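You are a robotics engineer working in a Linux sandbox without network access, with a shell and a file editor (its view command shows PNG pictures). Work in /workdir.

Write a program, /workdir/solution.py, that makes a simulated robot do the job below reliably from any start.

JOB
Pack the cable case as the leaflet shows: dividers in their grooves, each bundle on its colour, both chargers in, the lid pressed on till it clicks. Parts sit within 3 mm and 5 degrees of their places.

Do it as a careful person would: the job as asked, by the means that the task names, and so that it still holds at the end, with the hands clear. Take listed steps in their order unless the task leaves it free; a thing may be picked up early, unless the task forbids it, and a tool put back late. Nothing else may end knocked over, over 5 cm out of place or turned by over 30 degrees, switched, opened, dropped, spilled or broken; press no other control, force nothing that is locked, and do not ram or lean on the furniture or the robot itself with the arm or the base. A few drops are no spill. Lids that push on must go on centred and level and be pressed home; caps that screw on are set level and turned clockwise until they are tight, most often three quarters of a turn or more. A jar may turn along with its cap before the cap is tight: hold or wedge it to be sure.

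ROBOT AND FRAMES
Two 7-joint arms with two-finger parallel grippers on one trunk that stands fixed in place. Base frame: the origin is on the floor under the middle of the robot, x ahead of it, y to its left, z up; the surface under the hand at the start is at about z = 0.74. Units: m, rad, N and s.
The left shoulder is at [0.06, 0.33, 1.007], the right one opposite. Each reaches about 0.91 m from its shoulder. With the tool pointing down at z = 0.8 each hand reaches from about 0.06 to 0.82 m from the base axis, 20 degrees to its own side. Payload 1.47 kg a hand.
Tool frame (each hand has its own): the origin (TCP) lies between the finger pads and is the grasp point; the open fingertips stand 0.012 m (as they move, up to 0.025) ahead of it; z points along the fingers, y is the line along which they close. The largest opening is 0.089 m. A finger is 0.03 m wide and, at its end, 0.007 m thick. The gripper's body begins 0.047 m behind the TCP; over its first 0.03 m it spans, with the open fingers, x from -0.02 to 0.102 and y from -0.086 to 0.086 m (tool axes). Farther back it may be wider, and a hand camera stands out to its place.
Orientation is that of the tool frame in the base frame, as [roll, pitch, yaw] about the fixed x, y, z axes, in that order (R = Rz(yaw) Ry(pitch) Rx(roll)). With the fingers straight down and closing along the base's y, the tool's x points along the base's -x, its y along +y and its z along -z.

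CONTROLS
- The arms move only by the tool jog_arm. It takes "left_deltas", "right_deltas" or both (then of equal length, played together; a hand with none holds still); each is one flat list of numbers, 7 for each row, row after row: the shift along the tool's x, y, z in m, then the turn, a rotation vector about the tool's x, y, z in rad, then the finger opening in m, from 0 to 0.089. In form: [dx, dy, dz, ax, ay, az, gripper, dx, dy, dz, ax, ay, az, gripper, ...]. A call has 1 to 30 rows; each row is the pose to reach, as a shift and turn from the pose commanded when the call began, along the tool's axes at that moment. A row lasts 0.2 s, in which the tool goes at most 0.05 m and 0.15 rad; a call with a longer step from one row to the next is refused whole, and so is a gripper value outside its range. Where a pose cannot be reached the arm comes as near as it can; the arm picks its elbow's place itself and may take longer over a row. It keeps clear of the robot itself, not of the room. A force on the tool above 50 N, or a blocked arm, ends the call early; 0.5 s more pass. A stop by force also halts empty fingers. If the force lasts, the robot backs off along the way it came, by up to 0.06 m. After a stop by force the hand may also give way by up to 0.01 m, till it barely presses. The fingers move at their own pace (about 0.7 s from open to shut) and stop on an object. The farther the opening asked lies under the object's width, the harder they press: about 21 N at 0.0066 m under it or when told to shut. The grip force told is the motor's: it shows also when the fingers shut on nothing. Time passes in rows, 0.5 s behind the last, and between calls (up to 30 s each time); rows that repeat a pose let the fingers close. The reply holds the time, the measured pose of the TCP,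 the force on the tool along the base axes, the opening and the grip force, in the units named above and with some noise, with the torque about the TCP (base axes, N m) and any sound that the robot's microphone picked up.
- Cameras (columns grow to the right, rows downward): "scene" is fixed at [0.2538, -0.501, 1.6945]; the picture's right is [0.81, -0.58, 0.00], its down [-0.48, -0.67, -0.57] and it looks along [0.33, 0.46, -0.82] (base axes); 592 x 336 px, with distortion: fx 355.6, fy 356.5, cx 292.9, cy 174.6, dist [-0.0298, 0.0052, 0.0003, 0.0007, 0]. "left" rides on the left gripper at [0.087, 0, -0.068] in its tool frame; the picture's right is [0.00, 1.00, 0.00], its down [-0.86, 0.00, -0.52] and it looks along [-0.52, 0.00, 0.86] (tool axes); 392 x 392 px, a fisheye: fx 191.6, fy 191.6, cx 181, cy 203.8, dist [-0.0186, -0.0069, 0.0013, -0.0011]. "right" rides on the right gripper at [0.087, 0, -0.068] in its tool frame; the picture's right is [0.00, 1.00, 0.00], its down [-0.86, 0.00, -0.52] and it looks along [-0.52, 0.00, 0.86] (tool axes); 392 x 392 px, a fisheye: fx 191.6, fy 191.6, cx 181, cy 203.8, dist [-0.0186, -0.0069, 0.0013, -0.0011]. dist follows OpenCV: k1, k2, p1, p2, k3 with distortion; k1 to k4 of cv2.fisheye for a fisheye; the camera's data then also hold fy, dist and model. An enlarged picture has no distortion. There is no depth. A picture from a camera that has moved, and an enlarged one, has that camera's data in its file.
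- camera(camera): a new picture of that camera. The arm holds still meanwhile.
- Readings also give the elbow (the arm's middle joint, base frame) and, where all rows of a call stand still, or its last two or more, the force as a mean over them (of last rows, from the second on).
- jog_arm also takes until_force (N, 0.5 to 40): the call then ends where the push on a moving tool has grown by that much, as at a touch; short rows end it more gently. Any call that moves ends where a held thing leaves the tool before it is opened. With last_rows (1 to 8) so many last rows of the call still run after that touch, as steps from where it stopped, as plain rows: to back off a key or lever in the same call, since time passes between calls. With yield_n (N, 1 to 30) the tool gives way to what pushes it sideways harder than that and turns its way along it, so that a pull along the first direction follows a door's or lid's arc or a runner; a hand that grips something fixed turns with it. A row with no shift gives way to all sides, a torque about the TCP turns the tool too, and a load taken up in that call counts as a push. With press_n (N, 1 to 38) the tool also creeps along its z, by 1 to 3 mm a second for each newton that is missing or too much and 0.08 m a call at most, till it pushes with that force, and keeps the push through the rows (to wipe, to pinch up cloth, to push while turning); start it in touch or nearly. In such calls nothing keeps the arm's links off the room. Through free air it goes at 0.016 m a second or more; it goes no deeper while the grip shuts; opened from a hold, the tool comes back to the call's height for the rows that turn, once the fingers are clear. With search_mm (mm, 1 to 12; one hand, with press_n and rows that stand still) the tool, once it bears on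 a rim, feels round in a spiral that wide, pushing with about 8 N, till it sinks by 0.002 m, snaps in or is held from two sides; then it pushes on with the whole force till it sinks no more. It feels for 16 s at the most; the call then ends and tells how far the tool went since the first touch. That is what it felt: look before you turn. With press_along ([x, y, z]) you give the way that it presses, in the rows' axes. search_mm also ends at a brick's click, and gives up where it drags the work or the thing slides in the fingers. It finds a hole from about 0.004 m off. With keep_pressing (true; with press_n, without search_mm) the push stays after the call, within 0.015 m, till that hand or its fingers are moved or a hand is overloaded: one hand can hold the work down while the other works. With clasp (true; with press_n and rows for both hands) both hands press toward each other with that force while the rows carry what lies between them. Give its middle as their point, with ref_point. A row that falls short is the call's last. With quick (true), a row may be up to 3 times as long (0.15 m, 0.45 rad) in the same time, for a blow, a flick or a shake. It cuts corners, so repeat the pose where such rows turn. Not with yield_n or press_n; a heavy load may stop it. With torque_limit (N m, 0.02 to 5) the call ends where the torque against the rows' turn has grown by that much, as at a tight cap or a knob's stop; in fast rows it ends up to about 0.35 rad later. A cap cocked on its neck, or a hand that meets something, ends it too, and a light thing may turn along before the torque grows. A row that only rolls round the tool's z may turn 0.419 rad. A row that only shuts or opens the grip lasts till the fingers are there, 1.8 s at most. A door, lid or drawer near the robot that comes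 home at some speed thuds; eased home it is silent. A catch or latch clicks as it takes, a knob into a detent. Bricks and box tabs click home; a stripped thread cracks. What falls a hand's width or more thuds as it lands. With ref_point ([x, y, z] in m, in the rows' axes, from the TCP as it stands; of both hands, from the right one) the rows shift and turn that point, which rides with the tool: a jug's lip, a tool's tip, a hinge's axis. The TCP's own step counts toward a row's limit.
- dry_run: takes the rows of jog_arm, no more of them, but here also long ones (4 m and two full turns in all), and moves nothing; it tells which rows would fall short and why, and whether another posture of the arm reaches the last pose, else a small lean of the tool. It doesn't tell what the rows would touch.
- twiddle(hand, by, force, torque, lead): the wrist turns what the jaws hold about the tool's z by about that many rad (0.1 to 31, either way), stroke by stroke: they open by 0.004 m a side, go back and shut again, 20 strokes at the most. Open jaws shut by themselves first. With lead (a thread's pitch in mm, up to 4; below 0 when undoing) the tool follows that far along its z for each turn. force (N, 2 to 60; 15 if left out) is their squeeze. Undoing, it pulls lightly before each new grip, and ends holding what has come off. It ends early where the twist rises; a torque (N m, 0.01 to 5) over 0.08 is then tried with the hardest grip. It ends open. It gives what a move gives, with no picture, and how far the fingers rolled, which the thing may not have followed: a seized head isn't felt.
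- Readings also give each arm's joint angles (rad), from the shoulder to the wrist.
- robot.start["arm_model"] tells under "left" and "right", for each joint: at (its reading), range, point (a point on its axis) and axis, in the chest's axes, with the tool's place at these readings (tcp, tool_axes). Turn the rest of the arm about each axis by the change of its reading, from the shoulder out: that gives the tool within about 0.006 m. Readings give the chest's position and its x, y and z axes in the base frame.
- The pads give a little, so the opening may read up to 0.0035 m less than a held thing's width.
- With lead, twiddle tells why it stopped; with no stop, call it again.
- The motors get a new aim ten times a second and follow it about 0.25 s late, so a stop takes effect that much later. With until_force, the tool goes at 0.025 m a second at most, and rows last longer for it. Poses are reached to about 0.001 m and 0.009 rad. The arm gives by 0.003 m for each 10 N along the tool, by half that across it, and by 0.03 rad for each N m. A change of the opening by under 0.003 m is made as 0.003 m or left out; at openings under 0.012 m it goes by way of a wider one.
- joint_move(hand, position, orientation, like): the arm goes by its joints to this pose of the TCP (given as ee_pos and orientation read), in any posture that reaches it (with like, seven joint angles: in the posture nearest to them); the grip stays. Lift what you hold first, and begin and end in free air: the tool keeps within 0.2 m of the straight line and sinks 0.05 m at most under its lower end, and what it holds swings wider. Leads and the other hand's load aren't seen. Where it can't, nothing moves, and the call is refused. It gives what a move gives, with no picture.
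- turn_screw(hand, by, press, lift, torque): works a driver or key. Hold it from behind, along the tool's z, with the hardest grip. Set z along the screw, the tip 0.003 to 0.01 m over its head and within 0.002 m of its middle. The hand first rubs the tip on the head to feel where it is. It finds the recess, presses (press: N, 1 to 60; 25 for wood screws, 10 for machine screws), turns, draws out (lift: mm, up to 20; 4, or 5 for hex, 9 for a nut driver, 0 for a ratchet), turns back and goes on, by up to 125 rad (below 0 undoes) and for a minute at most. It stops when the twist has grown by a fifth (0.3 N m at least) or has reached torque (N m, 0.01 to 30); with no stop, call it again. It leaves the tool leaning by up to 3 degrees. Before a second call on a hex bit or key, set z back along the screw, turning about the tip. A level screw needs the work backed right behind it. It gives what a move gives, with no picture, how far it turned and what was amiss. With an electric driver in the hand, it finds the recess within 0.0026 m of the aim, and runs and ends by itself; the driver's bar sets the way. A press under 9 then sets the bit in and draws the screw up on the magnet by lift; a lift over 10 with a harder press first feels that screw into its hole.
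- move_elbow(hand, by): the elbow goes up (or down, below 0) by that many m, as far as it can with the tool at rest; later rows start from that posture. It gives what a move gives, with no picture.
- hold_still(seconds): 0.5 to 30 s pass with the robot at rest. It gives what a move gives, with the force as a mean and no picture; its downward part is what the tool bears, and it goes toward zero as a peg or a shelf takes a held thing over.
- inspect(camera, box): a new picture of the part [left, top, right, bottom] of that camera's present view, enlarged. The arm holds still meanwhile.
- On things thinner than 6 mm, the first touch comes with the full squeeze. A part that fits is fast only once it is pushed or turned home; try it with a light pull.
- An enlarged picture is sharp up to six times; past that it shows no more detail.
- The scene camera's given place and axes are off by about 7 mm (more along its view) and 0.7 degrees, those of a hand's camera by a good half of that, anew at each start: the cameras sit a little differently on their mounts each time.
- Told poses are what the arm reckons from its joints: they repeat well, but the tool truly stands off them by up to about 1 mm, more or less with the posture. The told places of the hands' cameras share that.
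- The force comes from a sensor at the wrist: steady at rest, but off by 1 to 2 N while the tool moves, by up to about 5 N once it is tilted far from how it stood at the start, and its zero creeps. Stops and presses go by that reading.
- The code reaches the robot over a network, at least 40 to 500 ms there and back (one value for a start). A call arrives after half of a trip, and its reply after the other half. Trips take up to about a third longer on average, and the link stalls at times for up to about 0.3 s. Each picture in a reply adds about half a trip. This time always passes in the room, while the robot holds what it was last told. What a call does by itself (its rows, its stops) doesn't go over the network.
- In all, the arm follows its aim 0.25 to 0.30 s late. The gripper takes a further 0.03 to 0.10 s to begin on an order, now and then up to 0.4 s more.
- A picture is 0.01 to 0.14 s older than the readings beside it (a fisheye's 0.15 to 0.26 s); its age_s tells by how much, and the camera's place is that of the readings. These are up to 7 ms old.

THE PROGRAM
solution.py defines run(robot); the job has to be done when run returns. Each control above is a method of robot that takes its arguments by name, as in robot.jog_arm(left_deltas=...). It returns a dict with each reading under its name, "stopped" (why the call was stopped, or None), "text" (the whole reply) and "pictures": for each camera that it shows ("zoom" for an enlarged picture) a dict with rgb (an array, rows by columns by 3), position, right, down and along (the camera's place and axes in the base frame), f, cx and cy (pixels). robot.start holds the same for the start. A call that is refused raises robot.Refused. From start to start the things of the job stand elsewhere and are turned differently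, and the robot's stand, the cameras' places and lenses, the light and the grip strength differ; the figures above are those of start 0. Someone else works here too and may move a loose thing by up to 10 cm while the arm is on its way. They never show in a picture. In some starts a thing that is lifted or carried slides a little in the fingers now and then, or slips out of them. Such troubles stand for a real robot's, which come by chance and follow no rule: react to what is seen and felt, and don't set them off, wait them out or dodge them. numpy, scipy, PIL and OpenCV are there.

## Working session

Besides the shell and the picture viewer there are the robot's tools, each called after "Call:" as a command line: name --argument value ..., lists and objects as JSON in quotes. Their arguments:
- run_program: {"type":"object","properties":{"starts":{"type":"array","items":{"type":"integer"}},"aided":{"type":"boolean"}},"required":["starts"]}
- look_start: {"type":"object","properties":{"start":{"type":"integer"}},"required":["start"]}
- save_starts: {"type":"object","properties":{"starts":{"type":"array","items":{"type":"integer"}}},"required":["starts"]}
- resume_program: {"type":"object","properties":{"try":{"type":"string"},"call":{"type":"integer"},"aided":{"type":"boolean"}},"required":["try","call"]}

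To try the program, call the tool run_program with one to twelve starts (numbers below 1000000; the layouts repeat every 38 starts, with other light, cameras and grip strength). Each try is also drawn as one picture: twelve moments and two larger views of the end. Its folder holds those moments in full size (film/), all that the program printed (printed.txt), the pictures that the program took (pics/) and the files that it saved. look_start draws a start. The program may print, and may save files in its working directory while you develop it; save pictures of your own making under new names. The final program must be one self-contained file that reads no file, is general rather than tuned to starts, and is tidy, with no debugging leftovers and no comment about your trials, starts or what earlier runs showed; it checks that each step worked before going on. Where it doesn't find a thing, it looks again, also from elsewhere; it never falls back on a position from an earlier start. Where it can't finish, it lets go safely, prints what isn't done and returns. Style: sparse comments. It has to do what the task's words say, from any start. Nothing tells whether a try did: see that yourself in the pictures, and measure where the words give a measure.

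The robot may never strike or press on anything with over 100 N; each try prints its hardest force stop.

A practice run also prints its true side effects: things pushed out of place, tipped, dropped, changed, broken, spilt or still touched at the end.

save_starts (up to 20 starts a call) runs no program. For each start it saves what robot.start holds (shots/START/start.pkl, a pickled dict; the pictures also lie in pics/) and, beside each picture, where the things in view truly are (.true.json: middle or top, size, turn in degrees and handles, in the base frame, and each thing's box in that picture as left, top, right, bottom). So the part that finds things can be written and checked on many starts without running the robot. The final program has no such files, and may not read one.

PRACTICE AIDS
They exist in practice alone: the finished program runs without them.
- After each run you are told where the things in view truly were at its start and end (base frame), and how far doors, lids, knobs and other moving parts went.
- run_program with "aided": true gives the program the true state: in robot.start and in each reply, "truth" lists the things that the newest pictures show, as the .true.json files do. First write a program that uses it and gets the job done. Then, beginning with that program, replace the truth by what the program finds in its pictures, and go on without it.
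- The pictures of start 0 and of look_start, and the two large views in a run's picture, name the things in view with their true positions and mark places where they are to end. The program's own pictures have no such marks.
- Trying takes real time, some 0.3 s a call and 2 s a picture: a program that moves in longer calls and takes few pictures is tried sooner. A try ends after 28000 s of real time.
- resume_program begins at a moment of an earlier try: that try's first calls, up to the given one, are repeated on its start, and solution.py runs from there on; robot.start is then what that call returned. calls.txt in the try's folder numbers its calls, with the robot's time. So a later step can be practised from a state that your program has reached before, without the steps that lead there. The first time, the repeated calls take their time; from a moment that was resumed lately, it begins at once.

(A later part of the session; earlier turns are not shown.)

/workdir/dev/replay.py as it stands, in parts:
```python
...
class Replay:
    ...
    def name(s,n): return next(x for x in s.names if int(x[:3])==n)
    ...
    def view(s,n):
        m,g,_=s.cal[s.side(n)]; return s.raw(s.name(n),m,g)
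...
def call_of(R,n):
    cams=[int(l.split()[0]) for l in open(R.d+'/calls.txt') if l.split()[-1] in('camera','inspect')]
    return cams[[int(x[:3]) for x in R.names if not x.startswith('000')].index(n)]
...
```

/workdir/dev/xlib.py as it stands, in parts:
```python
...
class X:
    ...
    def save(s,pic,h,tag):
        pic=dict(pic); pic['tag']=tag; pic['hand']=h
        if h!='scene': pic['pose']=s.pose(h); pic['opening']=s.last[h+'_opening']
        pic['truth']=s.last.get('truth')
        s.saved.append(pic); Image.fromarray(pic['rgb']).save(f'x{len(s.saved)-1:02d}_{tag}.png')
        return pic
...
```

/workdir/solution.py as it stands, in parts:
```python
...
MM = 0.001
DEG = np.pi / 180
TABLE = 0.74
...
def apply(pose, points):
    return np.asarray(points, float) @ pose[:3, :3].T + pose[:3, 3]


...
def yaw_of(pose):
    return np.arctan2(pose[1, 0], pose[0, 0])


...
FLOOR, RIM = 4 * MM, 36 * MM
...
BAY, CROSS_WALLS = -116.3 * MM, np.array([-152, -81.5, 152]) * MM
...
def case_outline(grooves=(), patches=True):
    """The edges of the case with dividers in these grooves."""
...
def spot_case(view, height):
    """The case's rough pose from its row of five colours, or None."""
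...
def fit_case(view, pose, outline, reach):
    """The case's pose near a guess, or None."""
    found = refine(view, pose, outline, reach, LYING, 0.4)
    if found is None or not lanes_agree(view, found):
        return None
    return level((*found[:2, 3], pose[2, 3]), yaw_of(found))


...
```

```bash
cd /workdir; cat > /tmp/a154.py <<'E'
exec(open('/workdir/dev/replay.py').read())
R=Replay('065_start154')
print({h:(np.round(R.cal[h][2][:3,3],4),round(yaw_of(R.cal[h][2])/DEG,1)) for h in R.cal})
ims=[]
for n in (6,21,28,37,52,58,80,82,99,110,133,170):
    v=R.view(n)
    try:
        p=spot_case(v,TABLE+0.008)
    except Exception as e: p=None
    print(n,call_of(R,n),None if p is None else (np.round(p[:3,3],3),round(yaw_of(p)/DEG,1)))
    im=Image.open(f'{R.d}/pics/{R.name(n)}.png').convert('RGB').resize((392,392))
    from PIL import ImageDraw
    ImageDraw.Draw(im).text((5,5),f'{n} call {call_of(R,n)}',fill=(255,255,0))
    ims.append(np.clip(np.array(im)*1.6,0,255).astype('uint8'))
Image.fromarray(np.vstack([np.hstack(ims[i:i+4]) for i in (0,4,8)])).save('/tmp/s154.png')
E
python3 /tmp/a154.py; grep -n "out of reach" -B30 -A12 solution.py | sed -n 1,170p
```

```text
{'left': (array([ 0.55, -0.01,  0.75]), np.float64(0.0)), 'right': (array([ 0.54, -0.01,  0.75]), np.float64(-0.0))}
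6 5 (array([ 0.55, -0.01,  0.75]), np.float64(0.0))
21 17 (array([ 0.54, -0.01,  0.75]), np.float64(0.0))
28 22 (array([ 0.55, -0.01,  0.75]), np.float64(0.0))
37 29 (array([ 0.54, -0.01,  0.75]), np.float64(0.0))
52 41 (array([ 0.54, -0.01,  0.75]), np.float64(0.0))
58 46 (array([ 0.54, -0.01,  0.75]), np.float64(0.0))
80 63 (array([0.56, 0.17, 0.75]), np.float64(12.0))
82 65 (array([0.55, 0.17, 0.75]), np.float64(8.0))
99 79 (array([0.55, 0.17, 0.75]), np.float64(8.0))
110 88 (array([0.55, 0.17, 0.75]), np.float64(8.0))
133 107 (array([0.55, 0.17, 0.75]), np.float64(4.0))
170 140 (array([0.56, 0.17, 0.75]), np.float64(8.0))
1263-        spots = [tool @ shift(0, side * (gap / 2 + 0.006), 0.015) for side in (1, -1)]
1264-        return max(np.log(Chart(view, spot, 0.017, 0.008, MM).rgb + 20).std((0, 1)).mean()
1265-                   for view in self.views for spot in spots)
1266-
1267-    def free_places(self):
1268-        """Yields poses on the bare table in front of the board."""
1269-        view = self.inspect(apply(self.origin, (-0.15, 0, 0)), 0.27)[1][0]
1270-        for y in (0, 0.06, -0.06, 0.12, -0.12, 0.18, -0.18):
1271-            spot = self.origin @ shift(-0.15, y, TABLE - self.origin[2, 3]) @ turn(z=np.pi / 2)
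1272-            chart = Chart(view, spot, 0.08, 0.045, 3 * MM)
1273-            if chart.seen.mean() > 0.8 and is_wood(chart.rgb[chart.seen]).mean() > 0.99:
1274-                yield from (spot @ turn(z=yaw * DEG) for yaw in (0, 180, 25, -25, 155, -155))
1275-
1276-    def find_case(self, arm):
1277-        for x, y in ((0, 0), (-0.05, 0.1), (-0.05, -0.1)):
1278-            if self.grasp:
1279-                arm.rise(0.04)
1280-                view = arm.look()
1281-            else:
1282-                view = self.inspect(apply(self.origin, (x, y, 0)), 0.29, arm=arm)[1][0]
1283-            rough = spot_case(view, arm.height)
1284-            if rough is not None and (case := fit_case(view, rough, self.outline, 14 * MM)) is not None:
1285-                self.case = case
1286-                return
1287-        raise Setback("the case was not found")
1288-
1289-    def hover(self, arm, pose_on_case):
1290-        """Goes to a pose over the case, wherever that now stands, and returns the view from there."""
1291-        for _ in range(4):
1292-            if not arm.reaches(self.case @ pose_on_case):
1293:                raise Setback("the case is out of reach")
1294-            (arm.carry if self.grasp else arm.travel)(self.case @ pose_on_case)
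1295-            view = arm.look()
1296-            before, case = self.case, fit_case(view, self.case, self.outline, 7 * MM)
1297-            if case is None:
1298-                self.find_case(arm)
1299-                continue
1300-            self.case = case
1301-            if distance(before, case) < 4 * MM:
1302-                return view
1303-        raise Setback("the case could not be sighted")
1304-
1305-    def prepare(self):
--
1343-        arm.rise(0.03)
1344-        spread = (10 * MM, 10 * MM, 0.2 * MM, 0.001, 0.001, 0.03)
1345-        pose, mount, share = fit(views, raised(pose, height - pose[2, 3]), self.outline, spread,
1346-                                 np.geomspace(13, 0.9, 20) * MM, (5 * MM,) * 3 + (0.008,) * 3)
1347-        if share < 0.6:
1348-            raise Setback("the views of the case disagree")
1349-        arm.mount, arm.gains = arm.mount @ mount, white_balance(views, pose)
1350-        arm.height, self.case = height, level((*pose[:2, 3], height), yaw_of(pose))
1351-
1352-    def suits(self, arm, grasp):
1353-        """Whether an arm can both take a thing and seat it, with a grip that has not just failed."""
1354-        tips = grasp.tool @ shift(z=finger_length(0))
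1355-        if any(distance(tips, tried) < 0.011 and abs(tips[:3, 1] @ tried[:3, 1]) > 0.9 for tried in self.blocked):
1356-            return False
1357-        return (arm.reaches(grasp.tool, spare=6 * MM) and arm.reaches(grasp.approach)
1358-                and arm.reaches(self.case @ grasp.seat @ grasp.hold, spare=0.03))
1359-
1360-    def plan(self, grasps):
1361-        """The first of the grasps that suits an arm, or None."""
1362-        return first(replace(grasp, arm=arm) for grasp in grasps
1363-                     for arm in self.nearest(place_of(grasp.thing)) if self.suits(arm, grasp))
1364-
1365-    def take(self, grasp, sight=None):
1366-        """Takes a thing. sight(arm, pose) gives its pose as seen from just above it, or None."""
1367-        arm, jaws = grasp.arm, grasp.jaws
1368-        self.use(arm)
1369-        self.blocked.append(grasp.tool @ shift(z=finger_length(0)))
1370-        arm.gap = jaws.gap
1371-        for _ in range(3):
1372-            if not arm.reaches(grasp.tool, grasp.approach):
1373:                raise Blocked("it lies out of reach")
1374-            arm.travel(grasp.approach)
1375-            if (seen := sight(arm, grasp.thing) if sight else grasp.thing) is None:
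1376-                raise Blocked("it is no longer where it was")
1377-            grasp.thing = seen
1378-            if distance(arm.aim, grasp.approach) < 5 * MM:
1379-                break
1380-        else:
1381-            raise Blocked("it could not be sighted")
1382-        arm.move(grasp.approach)
1383-        unloaded = arm.support
1384-        if not arm.feel(grasp.tool, force=4, pace=2.5 * MM):
1385-            early = distance(arm.tool, grasp.tool)
--
1391-        arm.grip(0.0)
1392-        self.width = arm.opening
1393-        if not jaws.hold(self.width):
1394-            arm.grip(jaws.gap)
1395-            raise Blocked(f"the grip read {self.width:.4f} m")
1396-        self.grasp = grasp
1397-        arm.move(backed(grasp.tool, 0.012), backed(grasp.tool, 0.045), pace=0.012)
1398-        if not jaws.hold(arm.opening):
1399-            raise Blocked("it slipped while it was lifted")
1400-        if unloaded - arm.support > jaws.load:
1401-            raise Blocked("something else came along")
1402-        self.blocked.clear()
1403-
1404-    def release(self, gap):
1405-        self.grasp.arm.grip(gap)
1406-        self.grasp = None
1407-
1408-    def put_down(self, place):
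1409-        arm, goal = self.grasp.arm, place @ self.grasp.hold
1410-        arm.carry(raised(goal, 0.025))
1411-        arm.feel(raised(goal, -4 * MM), pace=1.5 * MM)
1412-        self.release(self.grasp.jaws.gap)
1413-        arm.move(backed(arm.aim, 0.05), pace=0.015)
1414-
1415-    def set_aside(self, thing, holds, jaws, places, sight=None):
1416-        """Moves a thing to one of the places, and returns that."""
1417-        places = list(itertools.islice(places, 6))
1418-        holds = sorted(holds, key=lambda hold: self.meets_case(thing @ hold, jaws.gap))
1419-        grasp = self.plan(Grasp(thing, hold, inv(self.case) @ place, jaws) for hold in holds for place in places)
1420-        if grasp is None:
1421:            raise Setback("it lies out of reach")
1422-        place = self.case @ grasp.seat
1423-        self.take(grasp, sight)
1424-        self.put_down(place)
1425-        return place
1426-
1427-    def draw_away(self, middle, spots):
1428-        """Drags a thing off the case where the fingers have no room at the spots along it. Returns the shift."""
1429-        middle = inv(self.case) @ middle
1430-        spots = apply(middle, np.outer(spots, (1, 0, 0))) * (1, 1, 0)
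1431-        away = min(spots - np.clip(spots, (-0.07, -0.155, 0), (0.07, 0.155, 0)), key=norm)
1432-        if not (self.setbacks and middle[2, 3] < 0.026 and 0 < norm(away) < 0.034):
1433-            return np.eye(4)
--
1471-            if all(map(self.suits, arms, pair)) and (meeting := self.meeting((giving, taking))) is not None:
1472-                break
1473-        else:
1474-            return None
1475-        giver, taker = arms
1476-        self.take(giving, sight)
1477-        giver.carry(aloft(self.case @ giving.seat @ giving.hold, TABLE + 0.175))
1478-        giver.swing(meeting @ giving.hold)
1479-        taker.gap = taking.jaws.gap + 0.01
1480-        taker.swing(meeting @ taking.hold @ shift(z=-0.1))
1481-        taker.move(meeting @ taking.hold @ shift(z=-0.04))
1482-        if taker.feel(meeting @ taking.hold, force=4, pace=2.5 * MM):
1483-            taker.grip(0.0)
1484-        passed = taker.gap == 0 and taking.jaws.hold(taker.opening)
1485-        self.grasp, idle = (taking, giving) if passed else (giving, taking)
1486-        idle.arm.grip(idle.jaws.gap)
1487-        idle.arm.move(idle.arm.aim @ shift(z=-0.1), pace=0.015)
1488-        idle.arm.swing(idle.arm.home)
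1489-        self.grasp.arm.swing(aloft(taking.tool if passed else self.case @ giving.seat @ giving.hold, TABLE + 0.175))
1490-        if not passed:
1491-            raise Setback("the other hand missed it")
1492-        return taking
1493-
1494-    def poke(self, poses, force, gap=0.0, beyond=4 * MM):
1495-        """Brings the tool down on the case to the handiest of the poses. Returns the arm and how far above it rests."""
1496-        def effort(option):
1497-            return norm(change_of(inv(option[0].aim) @ option[1]) * (10, 10, 10, 1, 1, 1))
1498-
1499-        options = sorted(itertools.product(self.arms, [self.case @ pose for pose in poses]), key=effort)
1500-        if (option := first(option for option in options if option[0].reaches(option[1]))) is None:
1501:            raise Setback("the case is out of reach")
1502-        arm, goal = option
1503-        self.use(arm)
1504-        arm.gap = gap
1505-        arm.travel(raised(goal, 0.06 if self.fallen else 0.028))
1506-        if arm.feel(raised(goal, 0.005), force, pace=2.5 * MM):
1507-            arm.feel(raised(goal, -beyond - force * 0.4 * MM), force)
1508-        return arm, arm.tool[2, 3] - goal[2, 3] + 0.6 * MM
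```

View /tmp/s154.png

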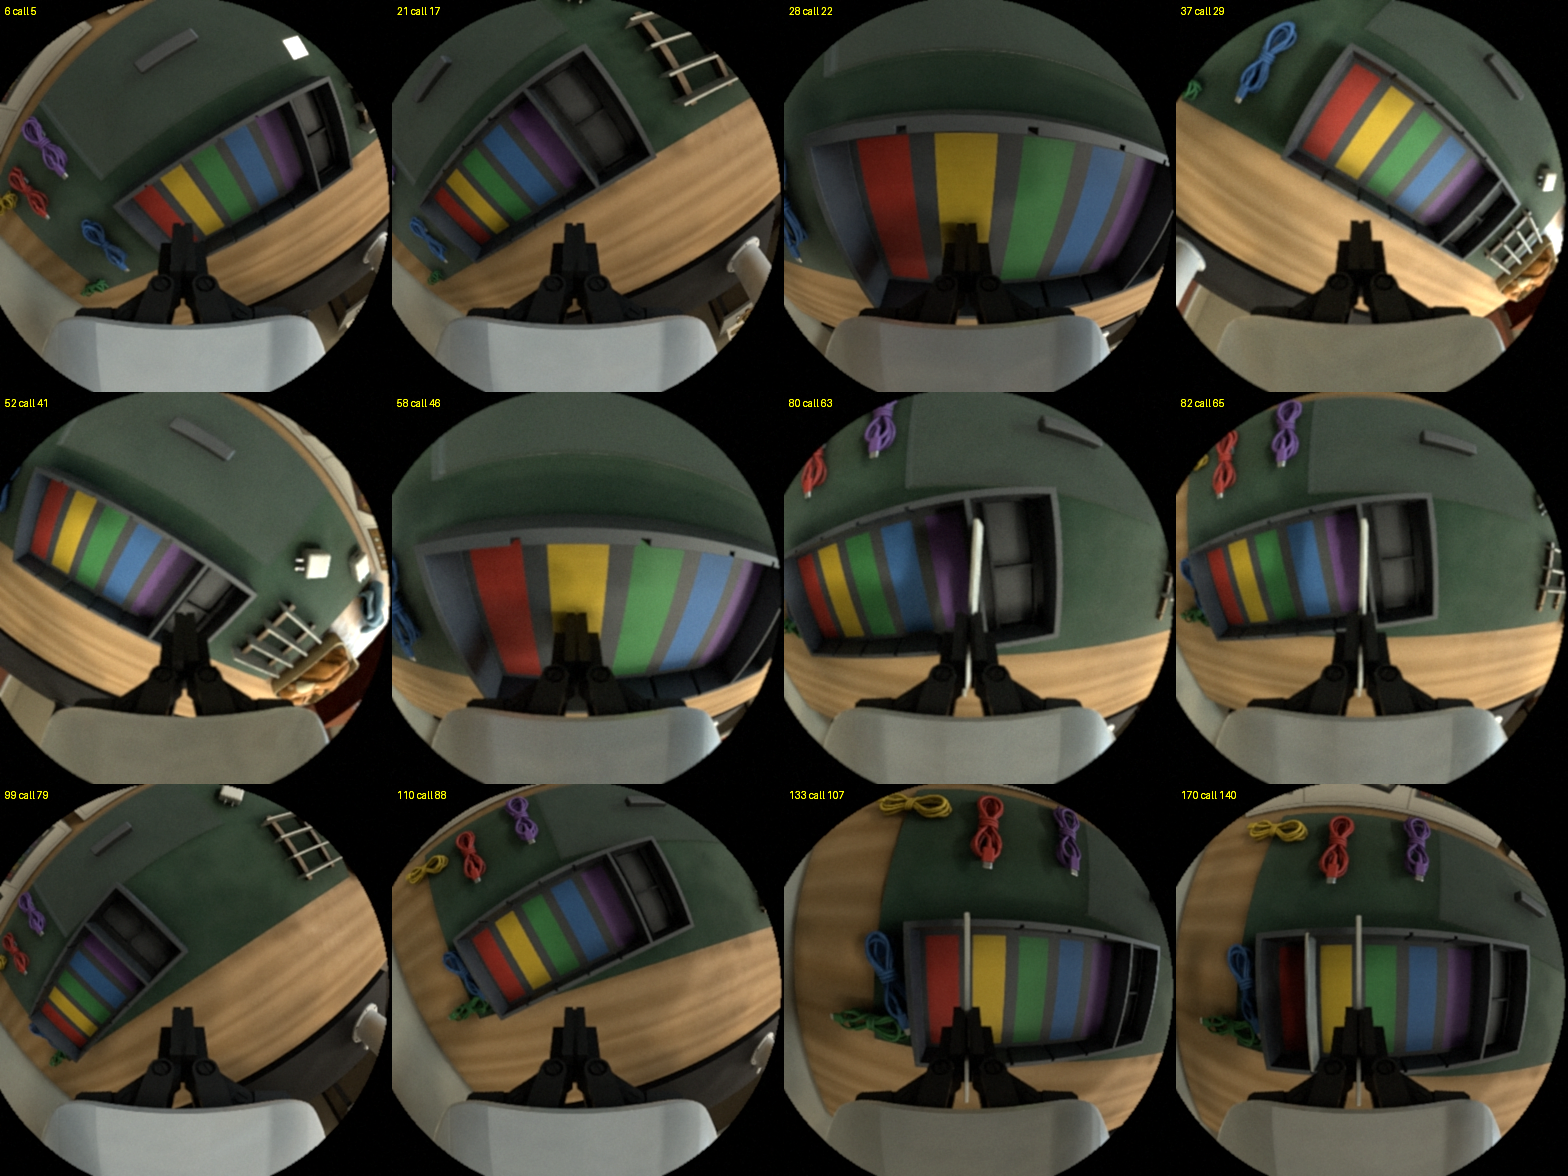

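```bash
cd /workdir; grep -n "def carry" -B2 -A28 solution.py; grep -n "def aloft" -A8 solution.py; grep -n "def set_divider" -A62 solution.py; for n in 058_right 065_right 069_zoom 080_right 082_right; do python3 -c "
import json;j=json.load(open('runs/065_start154/pics/$n.json'));print('$n',j['position'],j['along'])"; done; grep -n "^TABLE\|^CLEAR\|^RIM\|^FLOOR" solution.py
python3 - <<'E'
from PIL import Image
import numpy as np
d='/workdir/runs/065_start154/'
a=[Image.open(d+'film/'+f).convert('RGB') for f in ('02_93s.png','03_157s.png')]
b=[Image.open(d+'pics/'+f).convert('RGB').resize((592,592)) for f in ('065_right.png','080_right.png')]
W=Image.new('RGB',(1184,592+a[0].size[1]*592//a[0].size[0]))
h=a[0].size[1]*592//a[0].size[0]
for i,x in enumerate(a): W.paste(x.resize((592,h)),(592*i,0))
for i,x in enumerate(b): W.paste(x,(592*i,h))
Image.fromarray(np.clip(np.array(W)*1.6,0,255).astype('uint8')).save('/tmp/s154b.png')
E
```

```text
1048-        return norm((goal - self.aim)[:2, 3]) < 0.02 and norm(change_of(inv(self.aim) @ goal)[3:]) < 0.2
1049-
1050:    def carry(self, goal):
1051-        """Takes what the hand holds just high enough to clear the case, across and down."""
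1052-        if not self.is_near(goal):
1053-            if self.aim[2, 3] < CARRY - 2 * MM:
1054-                self.move(aloft(self.aim, CARRY), pace=0.02)
1055-            self.glide(aloft(goal, CARRY))
1056-        self.move(goal, pace=0.02)
1057-
1058-    def travel(self, goal):
1059-        """Goes up to a safe height, across and down; where the way is not clear it leads through half reach."""
1060-        def drawn_in(pose):
1061-            return shift(*self.shoulder[:2], CRUISE + 0.05) @ turn(z=self.bearing(pose)) @ shift(0.48) @ hand(0)
1062-
1063-        if self.is_near(goal):
1064-            return self.move(goal)
1065-        if self.aim[2, 3] < CRUISE - 0.005:
1066-            self.move(aloft(self.aim))
1067-        if (angles := self.posture(aloft(goal))) is not None:
1068-            way = np.linspace(self.angles, angles, 12)[1:-1]
1069-            if not all(self.is_clear(part) and self.links(part)[0][2, 3] > CRUISE - 0.025 for part in way):
1070-                self.swing(drawn_in(self.aim))
1071-                self.swing(drawn_in(goal))
1072-        self.swing(aloft(goal))
1073-        return self.move(goal)
1074-
1075-    def feel(self, goal, force=3.0, pace=1.2 * MM):
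1076-        """Goes slowly towards a goal. Returns whether it got there without touching."""
1077-        turning = norm(change_of(inv(self.aim) @ goal)[3:])
1078-        count = int(max(distance(goal, self.aim), 0.07 * turning) / pace) + 1
97:def aloft(pose, height=CRUISE):
98-    return raised(pose, max(height - pose[2, 3], 0))
99-
100-
101-def backed(tool, length):
102-    """The tool's pose drawn back upwards, within the plane of its pads."""
103-    way = np.array([0, 0, 1]) - tool[2, 1] * tool[:3, 1]
104-    return shift(*length * way / norm(way)) @ tool
105-
1566:    def set_divider(self, groove):
1567-        seat = shift(0, GROOVES[groove], FLOOR)
1568-        if self.setbacks:
1569-            self.find_case(self.nearest(place_of(self.case))[0])
1570-        if not (self.setbacks and self.is_seated(raised(seat, DIVIDER_TOP))):
1571-            self.insert_divider(self.take_divider(seat))
1572-            if not self.is_seated(raised(seat, DIVIDER_TOP)):
1573-                raise Setback("the divider is not down in its grooves")
1574-        self.outline, self.cross_walls = case_outline(range(groove, 4)), np.r_[CROSS_WALLS, GROOVES[groove:]]
1575-
1576-    def examine_divider(self, box):
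1577-        with suppress(OutOfReach):
1578-            divider = measure_divider(self.stereo(place_of(box), 0.1, box[:3, 1]), box, self.beside)
1579-            if divider is not None and not is_wall(inv(self.case) @ divider, self.cross_walls, 6 * MM):
1580-                return divider
1581-        return None
1582-
1583-    def loose_dividers(self):
1584-        """Yields the dividers that lie on the case, then those that stand on the board, then the others."""
1585-        for chart in self.survey((0.05, -0.275), 34 * MM, MM):
1586-            blobs = list(divider_blobs(chart, self.beside(chart)))
1587-            if self.is_over_case(chart.pose, 0):
1588-                yield from (self.examine_divider(box) for box, _, _ in blobs if self.is_over_case(box, 0.025)
1589-                            and not is_wall(inv(self.case) @ box, 0.95 * self.cross_walls, 16 * MM))
1590-            else:
1591-                blobs = [blob for blob in blobs if not self.is_over_case(blob[0], 0.008)]
1592-                yield from (pose for pose in standing_dividers(chart, blobs) if (inv(self.origin) @ pose)[0, 3] > -0.07)
1593-                yield from (self.examine_divider(box) for box, _, _ in blobs)
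1594-
1595-    def take_divider(self, seat):
1596-        def sight(arm, pose):
1597-            return sight_divider(arm.look(apply(pose, (0.03, 0, DIVIDER_TOP)), 0.06), pose, 10 * MM)
1598-
1599-        for divider in self.loose_dividers():
1600-            if divider is None:
1601-                continue
1602-            if tilt_of(divider) > 40 * DEG:
1603-                return self.pick_up_divider(divider, seat)
1604-            if grasp := self.plan(Grasp(divider @ end, hold, seat @ way, FACES)
1605-                                  for hold in pinches(shift(-0.004, 0, 0.013), (0,), (15, 22, 8, 30, 0))
1606-                                  for end in HALF_TURNS for way in HALF_TURNS):
1607-                self.take(grasp, sight)
1608-                return grasp
1609-        raise Setback("no divider was found")
1610-
1611-    def pick_up_divider(self, divider, seat):
1612-        """Lays a fallen divider across the charger bay, where one hand can take it deep by its edges and hold
1613-        it out to the other."""
1614-        def by_edges(x, yaw, lean=0, roll=0):
1615-            return pinch(shift(x * MM, 0, -0.01), yaw, lean * DEG, roll * DEG, DIVIDER_TOP)
1616-
1617-        plate = divider @ inv(upright_of(divider))
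1618-        flatter = turn(x=np.clip(roll_of(plate), -20 * DEG, 20 * DEG) - roll_of(plate))
1619-        spots = sorted(range(-60, 61, 10), key=lambda x: self.clutter(plate @ by_edges(x, 0), EDGES.gap) + abs(x) / 500)
1620-        holds = [flatter @ by_edges(*how) for how in itertools.product(spots, (0, np.pi), (0, 10), (0, 5, -5))]
1621-        shelf = self.case @ level((0, -0.103, RIM + 1.7 * MM), np.pi / 2)
1622-        shelf = self.set_aside(plate, holds, EDGES_ASKEW, (shelf @ way for way in HALF_TURNS))
1623-        places = [*itertools.islice(self.free_places(), 4), self.origin @ level((-0.15, 0, -8 * MM), np.pi / 2)]
1624-        if (divider := self.examine_divider(shelf)) is not None and tilt_of(divider) > 85 * DEG:
1625-            plate = divider @ inv(upright_of(divider))
1626-            ends = [plate @ end for end in HALF_TURNS if not self.meets_case(plate @ end @ by_edges(-48, np.pi), 0.04)]
1627-            pairs = ((Grasp(end @ upright, inv(upright) @ by_edges(-48, np.pi), inv(self.case) @ end @ upright, EDGES),
1628-                      Grasp(place, pinch(shift(0.006, 0, 0.013), 0, 15 * DEG), seat @ way, FACES))
058_right [0.6276, 0.071, 0.8439] [-0.5191, -0.0035, -0.8547]
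065_right [0.6025, -0.2879, 1.0141] [-0.3392, -0.0319, -0.9402]
069_zoom [0.5086, -0.2337, 0.9197] [-0.0014, -0.2797, -0.9601]
080_right [0.6084, 0.0931, 0.9272] [-0.3444, -0.0051, -0.9388]
082_right [0.6084, 0.093, 0.9657] [-0.3477, -0.0033, -0.9376]
17:TABLE = 0.74
421:FLOOR, RIM = 4 * MM, 36 * MM
```

View /tmp/s154b.png

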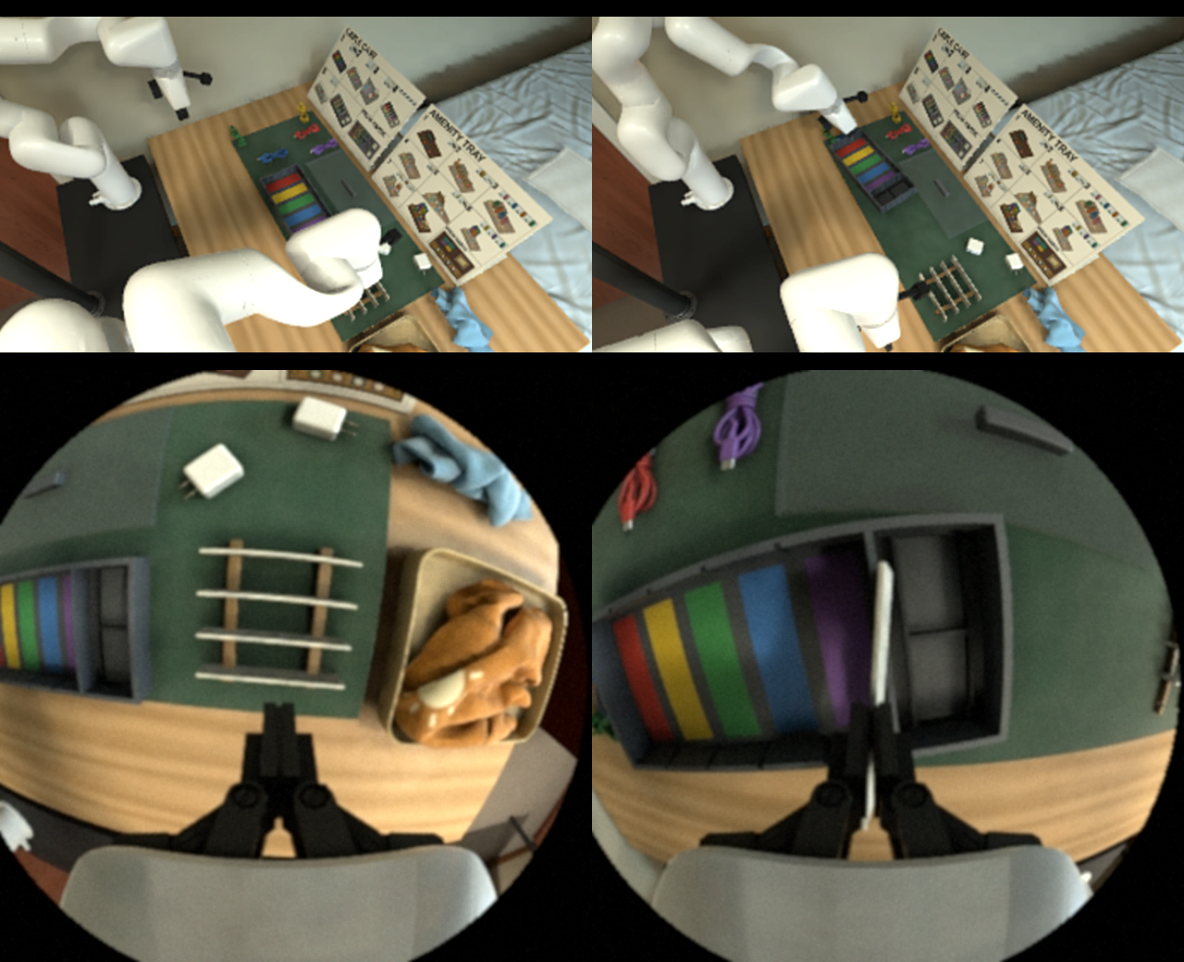

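```bash
cd /workdir; grep -n "CARRY\s*=\|CARRY,\s*[A-Z]* *=\|CRUISE.*=" solution.py | head -5; grep -n "def insert_divider" -A32 solution.py; grep -n "def glide" -A22 solution.py; ls -d runs/*start2 runs/*start40 runs/*start116 runs/*start78 2>/dev/null; grep -l "case is out of reach\|case was not found\|case could not" runs/*/printed.txt
```

```text
18:CRUISE, CARRY = TABLE + 0.125, TABLE + 0.104
1061:            return shift(*self.shoulder[:2], CRUISE + 0.05) @ turn(z=self.bearing(pose)) @ shift(0.48) @ hand(0)
1634:    def insert_divider(self, grasp):
1635-        """Puts the end under the camera into its groove, swings the other end in and lowers both."""
1636-        arm, slope, depth = grasp.arm, 4.5 * DEG, 5.5 * MM
1637-
1638-        def pose(sunk, tilt, along, side=0.0, swing=0.0):
1639-            corner = self.case @ grasp.seat @ shift(DIVIDER_END + along, side, RIM - FLOOR - sunk)
1640-            return corner @ turn(z=-swing / (2 * DIVIDER_END)) @ turn(y=tilt) @ shift(-DIVIDER_END) @ grasp.hold
1641-
1642-        self.hover(arm, inv(self.case) @ pose(-0.012, slope, 0))
1643-        view = arm.look(apply(grasp.carried, (0.045, 0, DIVIDER_TOP)), 0.04)
1644-        if (seen := slide_to_end(view, grasp.carried, 8 * MM)) is None:
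1645-            raise Setback("the divider was not seen in the fingers")
1646-        seen = fit([view], seen, divider_outline, (0.2 * MM, MM, 0, 0.002, 0, 0.01), np.array([1.5, 1, 0.8]) * MM)[0]
1647-        grasp.hold, unloaded = inv(seen) @ arm.tool, arm.support
1648-        side = self.probe(arm, lambda side: [pose(sunk, slope, -1.2 * MM, side) for sunk in (-3 * MM, depth)],
1649-                          np.array([0, 0.5, -0.5, 0.1, 1, -1, -0.2, 1.5, -1.5]) * MM)
1650-        tilt = 3.3 * DEG
1651-        for attempt, swing in enumerate(np.array([0, 0.9, -0.9, 1.8, -1.8, 0.9, -0.9, 2.7, -2.7]) * MM):
1652-            along = min(0.2 + 0.25 * attempt, 1.2) * MM
1653-            arm.follow([pose(depth, tilt, along, side, swing)])
1654-            if arm.support < unloaded + 2 and arm.feel(pose(depth, 0, along, side, swing), force=2.5):
1655-                if arm.support < unloaded + 1.2:
1656-                    break
1657-            tilt = tilt_of(arm.aim @ inv(grasp.hold)) + (arm.support - unloaded - 2.5) * 0.15 * DEG
1658-        else:
1659-            raise Setback("the divider did not find its second groove")
1660-        floor = raised(arm.aim, depth - (RIM - FLOOR))
1661-        arm.feel(raised(floor, 4 * MM), force=6, pace=2.5 * MM)
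1662-        arm.feel(raised(floor, -3 * MM), force=6)
1663-        self.release(0.014)
1664-        arm.rise(0.046)
1665-
1666-    def lay_bundle(self, colour, laid=False):
1013:    def glide(self, goal):
1014-        """Goes across, turning about the upright, so that what the hand holds stays level."""
1015-        def wrist(pose):
1016-            return (apply(pose, self.wrist) - self.shoulder)[:2]
1017-
1018-        if (angles := self.posture(goal)) is None:
1019-            raise Setback(f"the {self.side} arm has no way there")
1020-        headings = np.unwrap([heading(self.links(part)[0]) for part in np.linspace(self.angles, angles, 16)])
1021-        twist = headings[-1] - headings[0]
1022-        start, end, poses = self.aim, twisted(goal, -twist), []
1023-        reaches = norm(wrist(start)), norm(wrist(goal))
1024-        turning = abs(twist) + norm(change_of(inv(start) @ end)[3:])
1025-        for part in eased(max(distance(start, goal) / 0.025, turning / 0.12)):
1026-            pose = twisted(between(start, end, part), part * twist)
1027-            reach = norm(wrist(pose))
1028-            excess = 1 - np.clip(reach, min(*reaches, 0.25), max(*reaches, 0.58)) / reach
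1029-            poses.append(shift(*-excess * wrist(pose)) @ pose)
1030-        self.play(poses)
1031-
1032-    def swing(self, goal):
1033-        """Goes by the joints to a pose in free air, with the elbow up."""
1034-        if (angles := self.posture(goal)) is None:
1035-            raise Setback(f"the {self.side} arm has no way there")
runs/030_start2
runs/043_start40
runs/058_start116
runs/027_start35/printed.txt
runs/031_start35/printed.txt
runs/037_start35/printed.txt
runs/042_start35/printed.txt
runs/044_start47/printed.txt
runs/065_start154/printed.txt
```

```bash
cd /workdir; python3 - <<'E'
from PIL import Image, ImageDraw
import glob, numpy as np
ds=sorted(glob.glob('runs/065_*'))
W=Image.new('RGB',(4*400,3*2*230))
for i,d in enumerate(ds):
    f=sorted(glob.glob(d+'/film/*.png'))
    for k,x in enumerate((f[1],f[-1])):
        im=Image.open(x).convert('RGB'); w,h=im.size
        im=im.crop((int(w*.2),int(h*.18),int(w*.85),int(h*.9))).resize((400,230))
        ImageDraw.Draw(im).text((4,4),d[-3:]+' '+x.split('/')[-1],fill=(255,255,0))
        W.paste(im,((i%4)*400,(i//4)*460+k*230))
Image.fromarray(np.clip(np.array(W)*1.3,0,255).astype('uint8')).save('/tmp/s065.png')
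E
```

```text
(no output)
```

View /tmp/s065.png

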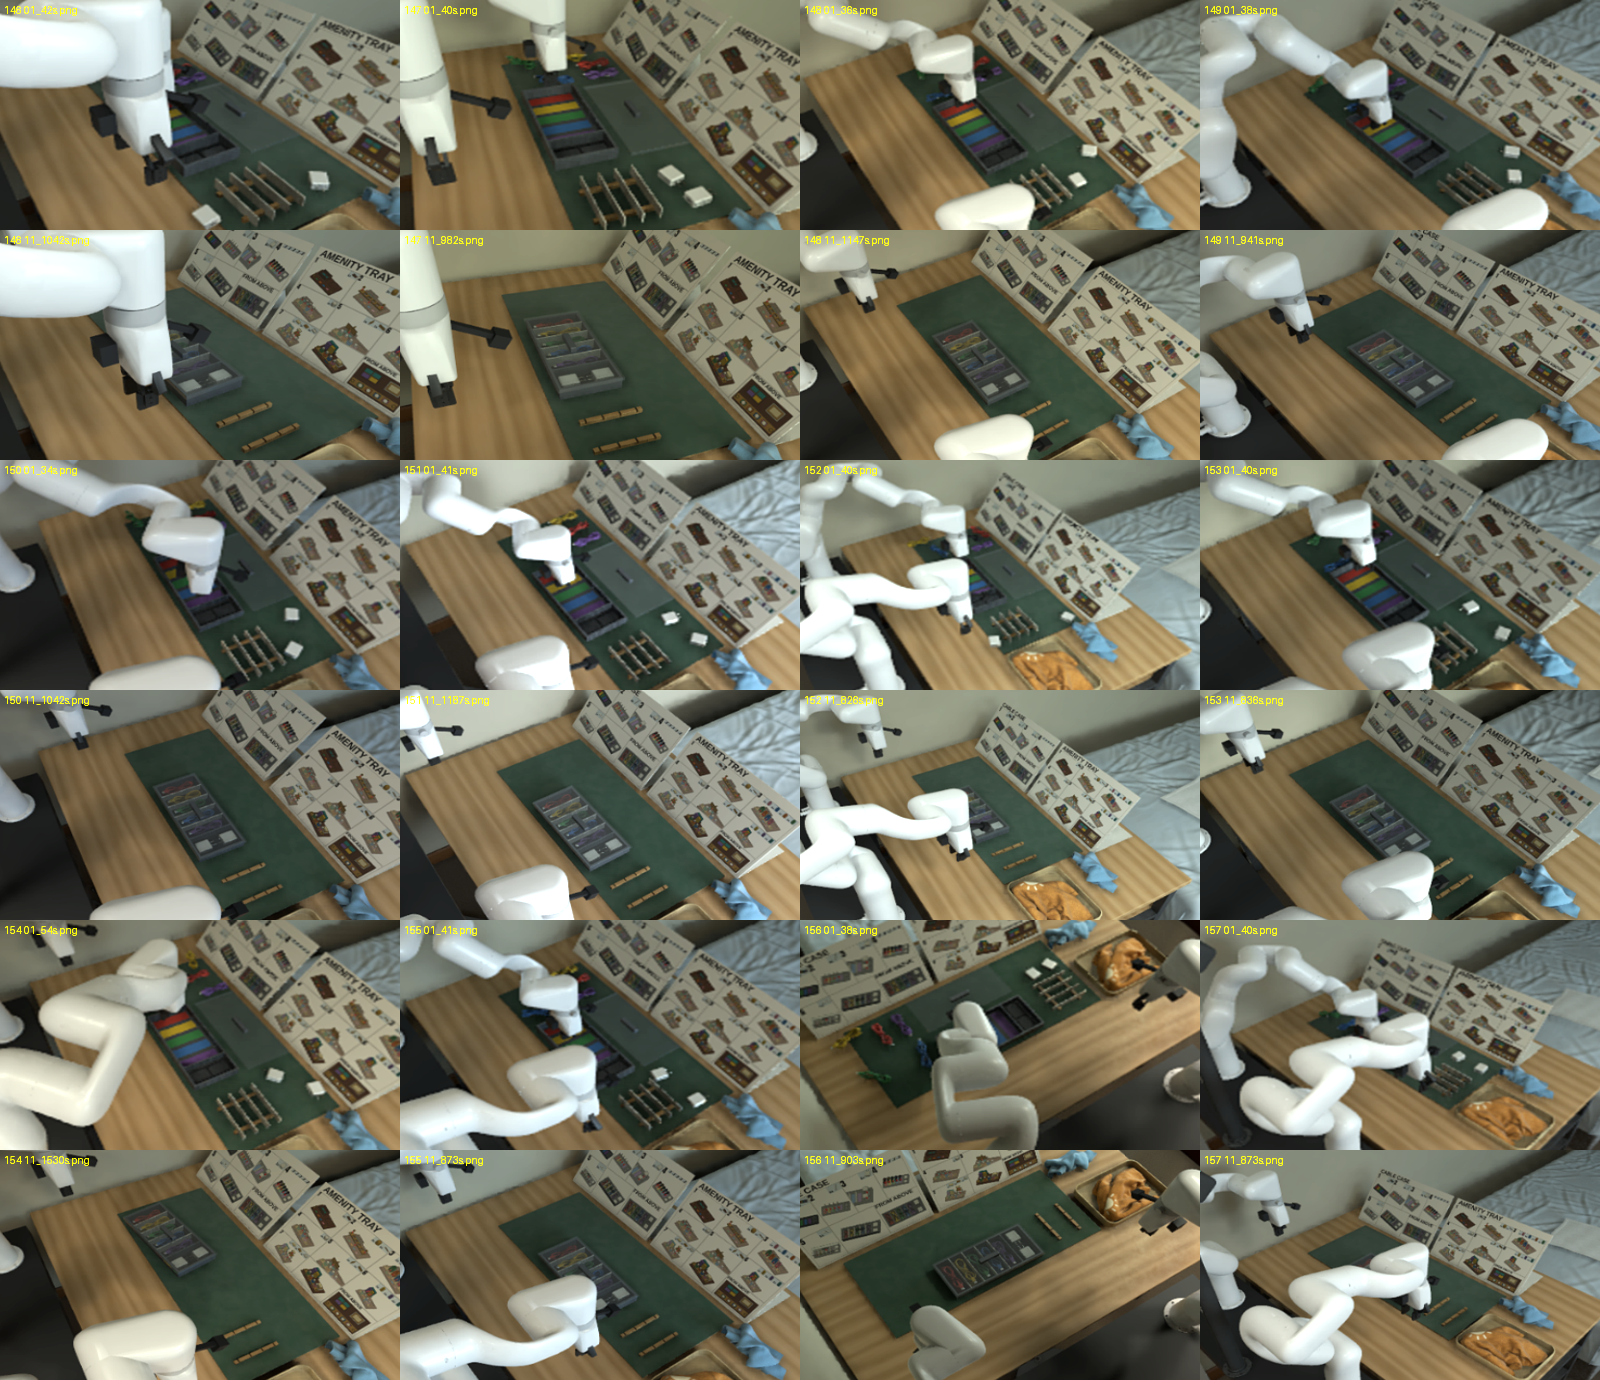

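```bash
cd /workdir; cat > /tmp/b154.py <<'E'
exec(open('/workdir/dev/replay.py').read())
from PIL import ImageDraw
R=Replay('065_start154')
ims=[]
for n in (80,82,207,239):
    im=Image.open(f'{R.d}/pics/{R.name(n)}.png').convert('RGB').crop((130,80,250,340)).resize((390,845),Image.BICUBIC)
    ImageDraw.Draw(im).text((5,5),f'{n}',fill=(255,255,0))
    ims.append(np.clip(np.array(im)*1.7,0,255).astype('uint8'))
    j=json.load(open(f'{R.d}/pics/{R.name(n)}.json')); print(n,j['position'],j['along'],j['right'])
Image.fromarray(np.hstack(ims)).save('/tmp/s154c.png')
c=R.cal['right'][2]; print('origin',c[:3,3].tolist())
for n in (80,82):
    v=R.view(n); p=fit_case(v,spot_case(v,c[2,3]),case_outline(),14*MM)
    print(n,None if p is None else (p[:3,3].tolist(),yaw_of(p)/DEG))
    if p is not None:
        for w in CROSS_WALLS: print(round(w,4),[['%.4f'%u for u in apply(p,(x,w,RIM))] for x in(-0.06,0.06)])
E
python3 /tmp/b154.py; grep -n "^def pinch" -A10 solution.py | head -40; grep -n "def play" -A32 solution.py; grep -n "carry(" solution.py; grep -n "^DIVIDER" solution.py
```

```text
80 [0.6084, 0.0931, 0.9272] [-0.3444, -0.0051, -0.9388] [0.0022, -1.0, 0.0046]
82 [0.6084, 0.093, 0.9657] [-0.3477, -0.0033, -0.9376] [0.0033, -1.0, 0.0023]
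207 [0.6156, 0.1866, 0.9253] [-0.3483, -0.053, -0.9359] [0.149, -0.9889, 0.0005]
239 [0.6234, 0.1392, 0.9254] [-0.3457, -0.0527, -0.9369] [0.145, -0.9894, 0.0023]
origin [0.5433328189230348, -0.010443330483469286, 0.7479621259613869]
80 ([0.5518173944740135, 0.16495357610267244, 0.7479621259613869], np.float64(8.62922793103706))
-0.152 [['0.5153', '0.0057', '0.7840'], ['0.6339', '0.0237', '0.7840']]
-0.0815 [['0.5047', '0.0754', '0.7840'], ['0.6234', '0.0934', '0.7840']]
0.152 [['0.4697', '0.3062', '0.7840'], ['0.5883', '0.3242', '0.7840']]
82 ([0.5520619316828427, 0.16544916815836527, 0.7479621259613869], np.float64(8.56920966028736))
-0.152 [['0.5154', '0.0062', '0.7840'], ['0.6340', '0.0241', '0.7840']]
-0.0815 [['0.5049', '0.0759', '0.7840'], ['0.6235', '0.0938', '0.7840']]
0.152 [['0.4701', '0.3068', '0.7840'], ['0.5887', '0.3247', '0.7840']]
132:def pinch(spot, yaw=0.0, lean=0.0, roll=0.0, width=0.0):
133-    """The tool's pose with the fingertips over a spot and their lowest corner level with it."""
134-    return spot @ shift(z=0.015 * abs(np.sin(lean))) @ hand(yaw, lean, roll) @ shift(z=-finger_length(width))
135-
136-
137-def sighting(start, end):
138-    """The pose at start whose x points at end and whose y is level."""
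139-    x, y, z = end - start
140-    return level(start, np.arctan2(y, x)) @ turn(y=-np.arctan2(z, np.hypot(x, y)))
141-
142-
--
1169:def pinches(spot, yaws, leans, rolls=(0,), width=0.0):
1170-    """Holds at a spot, the best first."""
1171-    pairs = sorted(itertools.product(leans, rolls), key=lambda pair: leans.index(pair[0]) + abs(pair[1]) / 3)
1172-    return [pinch(spot, yaw, lean * DEG, roll * DEG, width) for lean, roll in pairs for yaw in yaws]
1173-
1174-
1175-def touches(spot):
1176-    return pinches(spot, np.arange(4) * np.pi / 2, (0, 10, 20, 30))
1177-
1178-
1179-def first(options):
999:    def play(self, poses):
1000-        """Plays poses in free air and comes to rest."""
1001-        if not self.follow([*poses, poses[-1]]):
1002-            raise Setback(f"the {self.side} arm {self.reply['stopped'] or 'fell short'}")
1003-        error = change_of(inv(self.aim) @ self.tool)
1004-        self.aim = self.aim @ step(error - np.clip(error, -SCATTER, SCATTER))
1005-
1006-    def move(self, *goals, pace=0.04):
1007-        poses = [self.aim]
1008-        for goal in goals:
1009-            start, turning = poses[-1], norm(change_of(inv(poses[-1]) @ goal)[3:])
1010-            poses += [between(start, goal, part) for part in eased(max(distance(start, goal) / pace, turning / 0.13))]
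1011-        self.play(poses[1:])
1012-
1013-    def glide(self, goal):
1014-        """Goes across, turning about the upright, so that what the hand holds stays level."""
1015-        def wrist(pose):
1016-            return (apply(pose, self.wrist) - self.shoulder)[:2]
1017-
1018-        if (angles := self.posture(goal)) is None:
1019-            raise Setback(f"the {self.side} arm has no way there")
1020-        headings = np.unwrap([heading(self.links(part)[0]) for part in np.linspace(self.angles, angles, 16)])
1021-        twist = headings[-1] - headings[0]
1022-        start, end, poses = self.aim, twisted(goal, -twist), []
1023-        reaches = norm(wrist(start)), norm(wrist(goal))
1024-        turning = abs(twist) + norm(change_of(inv(start) @ end)[3:])
1025-        for part in eased(max(distance(start, goal) / 0.025, turning / 0.12)):
1026-            pose = twisted(between(start, end, part), part * twist)
1027-            reach = norm(wrist(pose))
1028-            excess = 1 - np.clip(reach, min(*reaches, 0.25), max(*reaches, 0.58)) / reach
1029-            poses.append(shift(*-excess * wrist(pose)) @ pose)
1030-        self.play(poses)
1031-
1050:    def carry(self, goal):
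1410:        arm.carry(raised(goal, 0.025))
1477:        giver.carry(aloft(self.case @ giving.seat @ giving.hold, TABLE + 0.175))
1766:        arm.carry(self.case @ shift(0, beside if beside < 0.15 else 0.215, RIM + 0.014) @ grasp.hold)
525:DIVIDER_END, DIVIDER_TOP = 66.5 * MM, 31 * MM
526:DIVIDER = corners((-DIVIDER_END - 0.2 * MM, -1.7 * MM, 0), (DIVIDER_END + 0.2 * MM, 1.7 * MM, DIVIDER_TOP))
```

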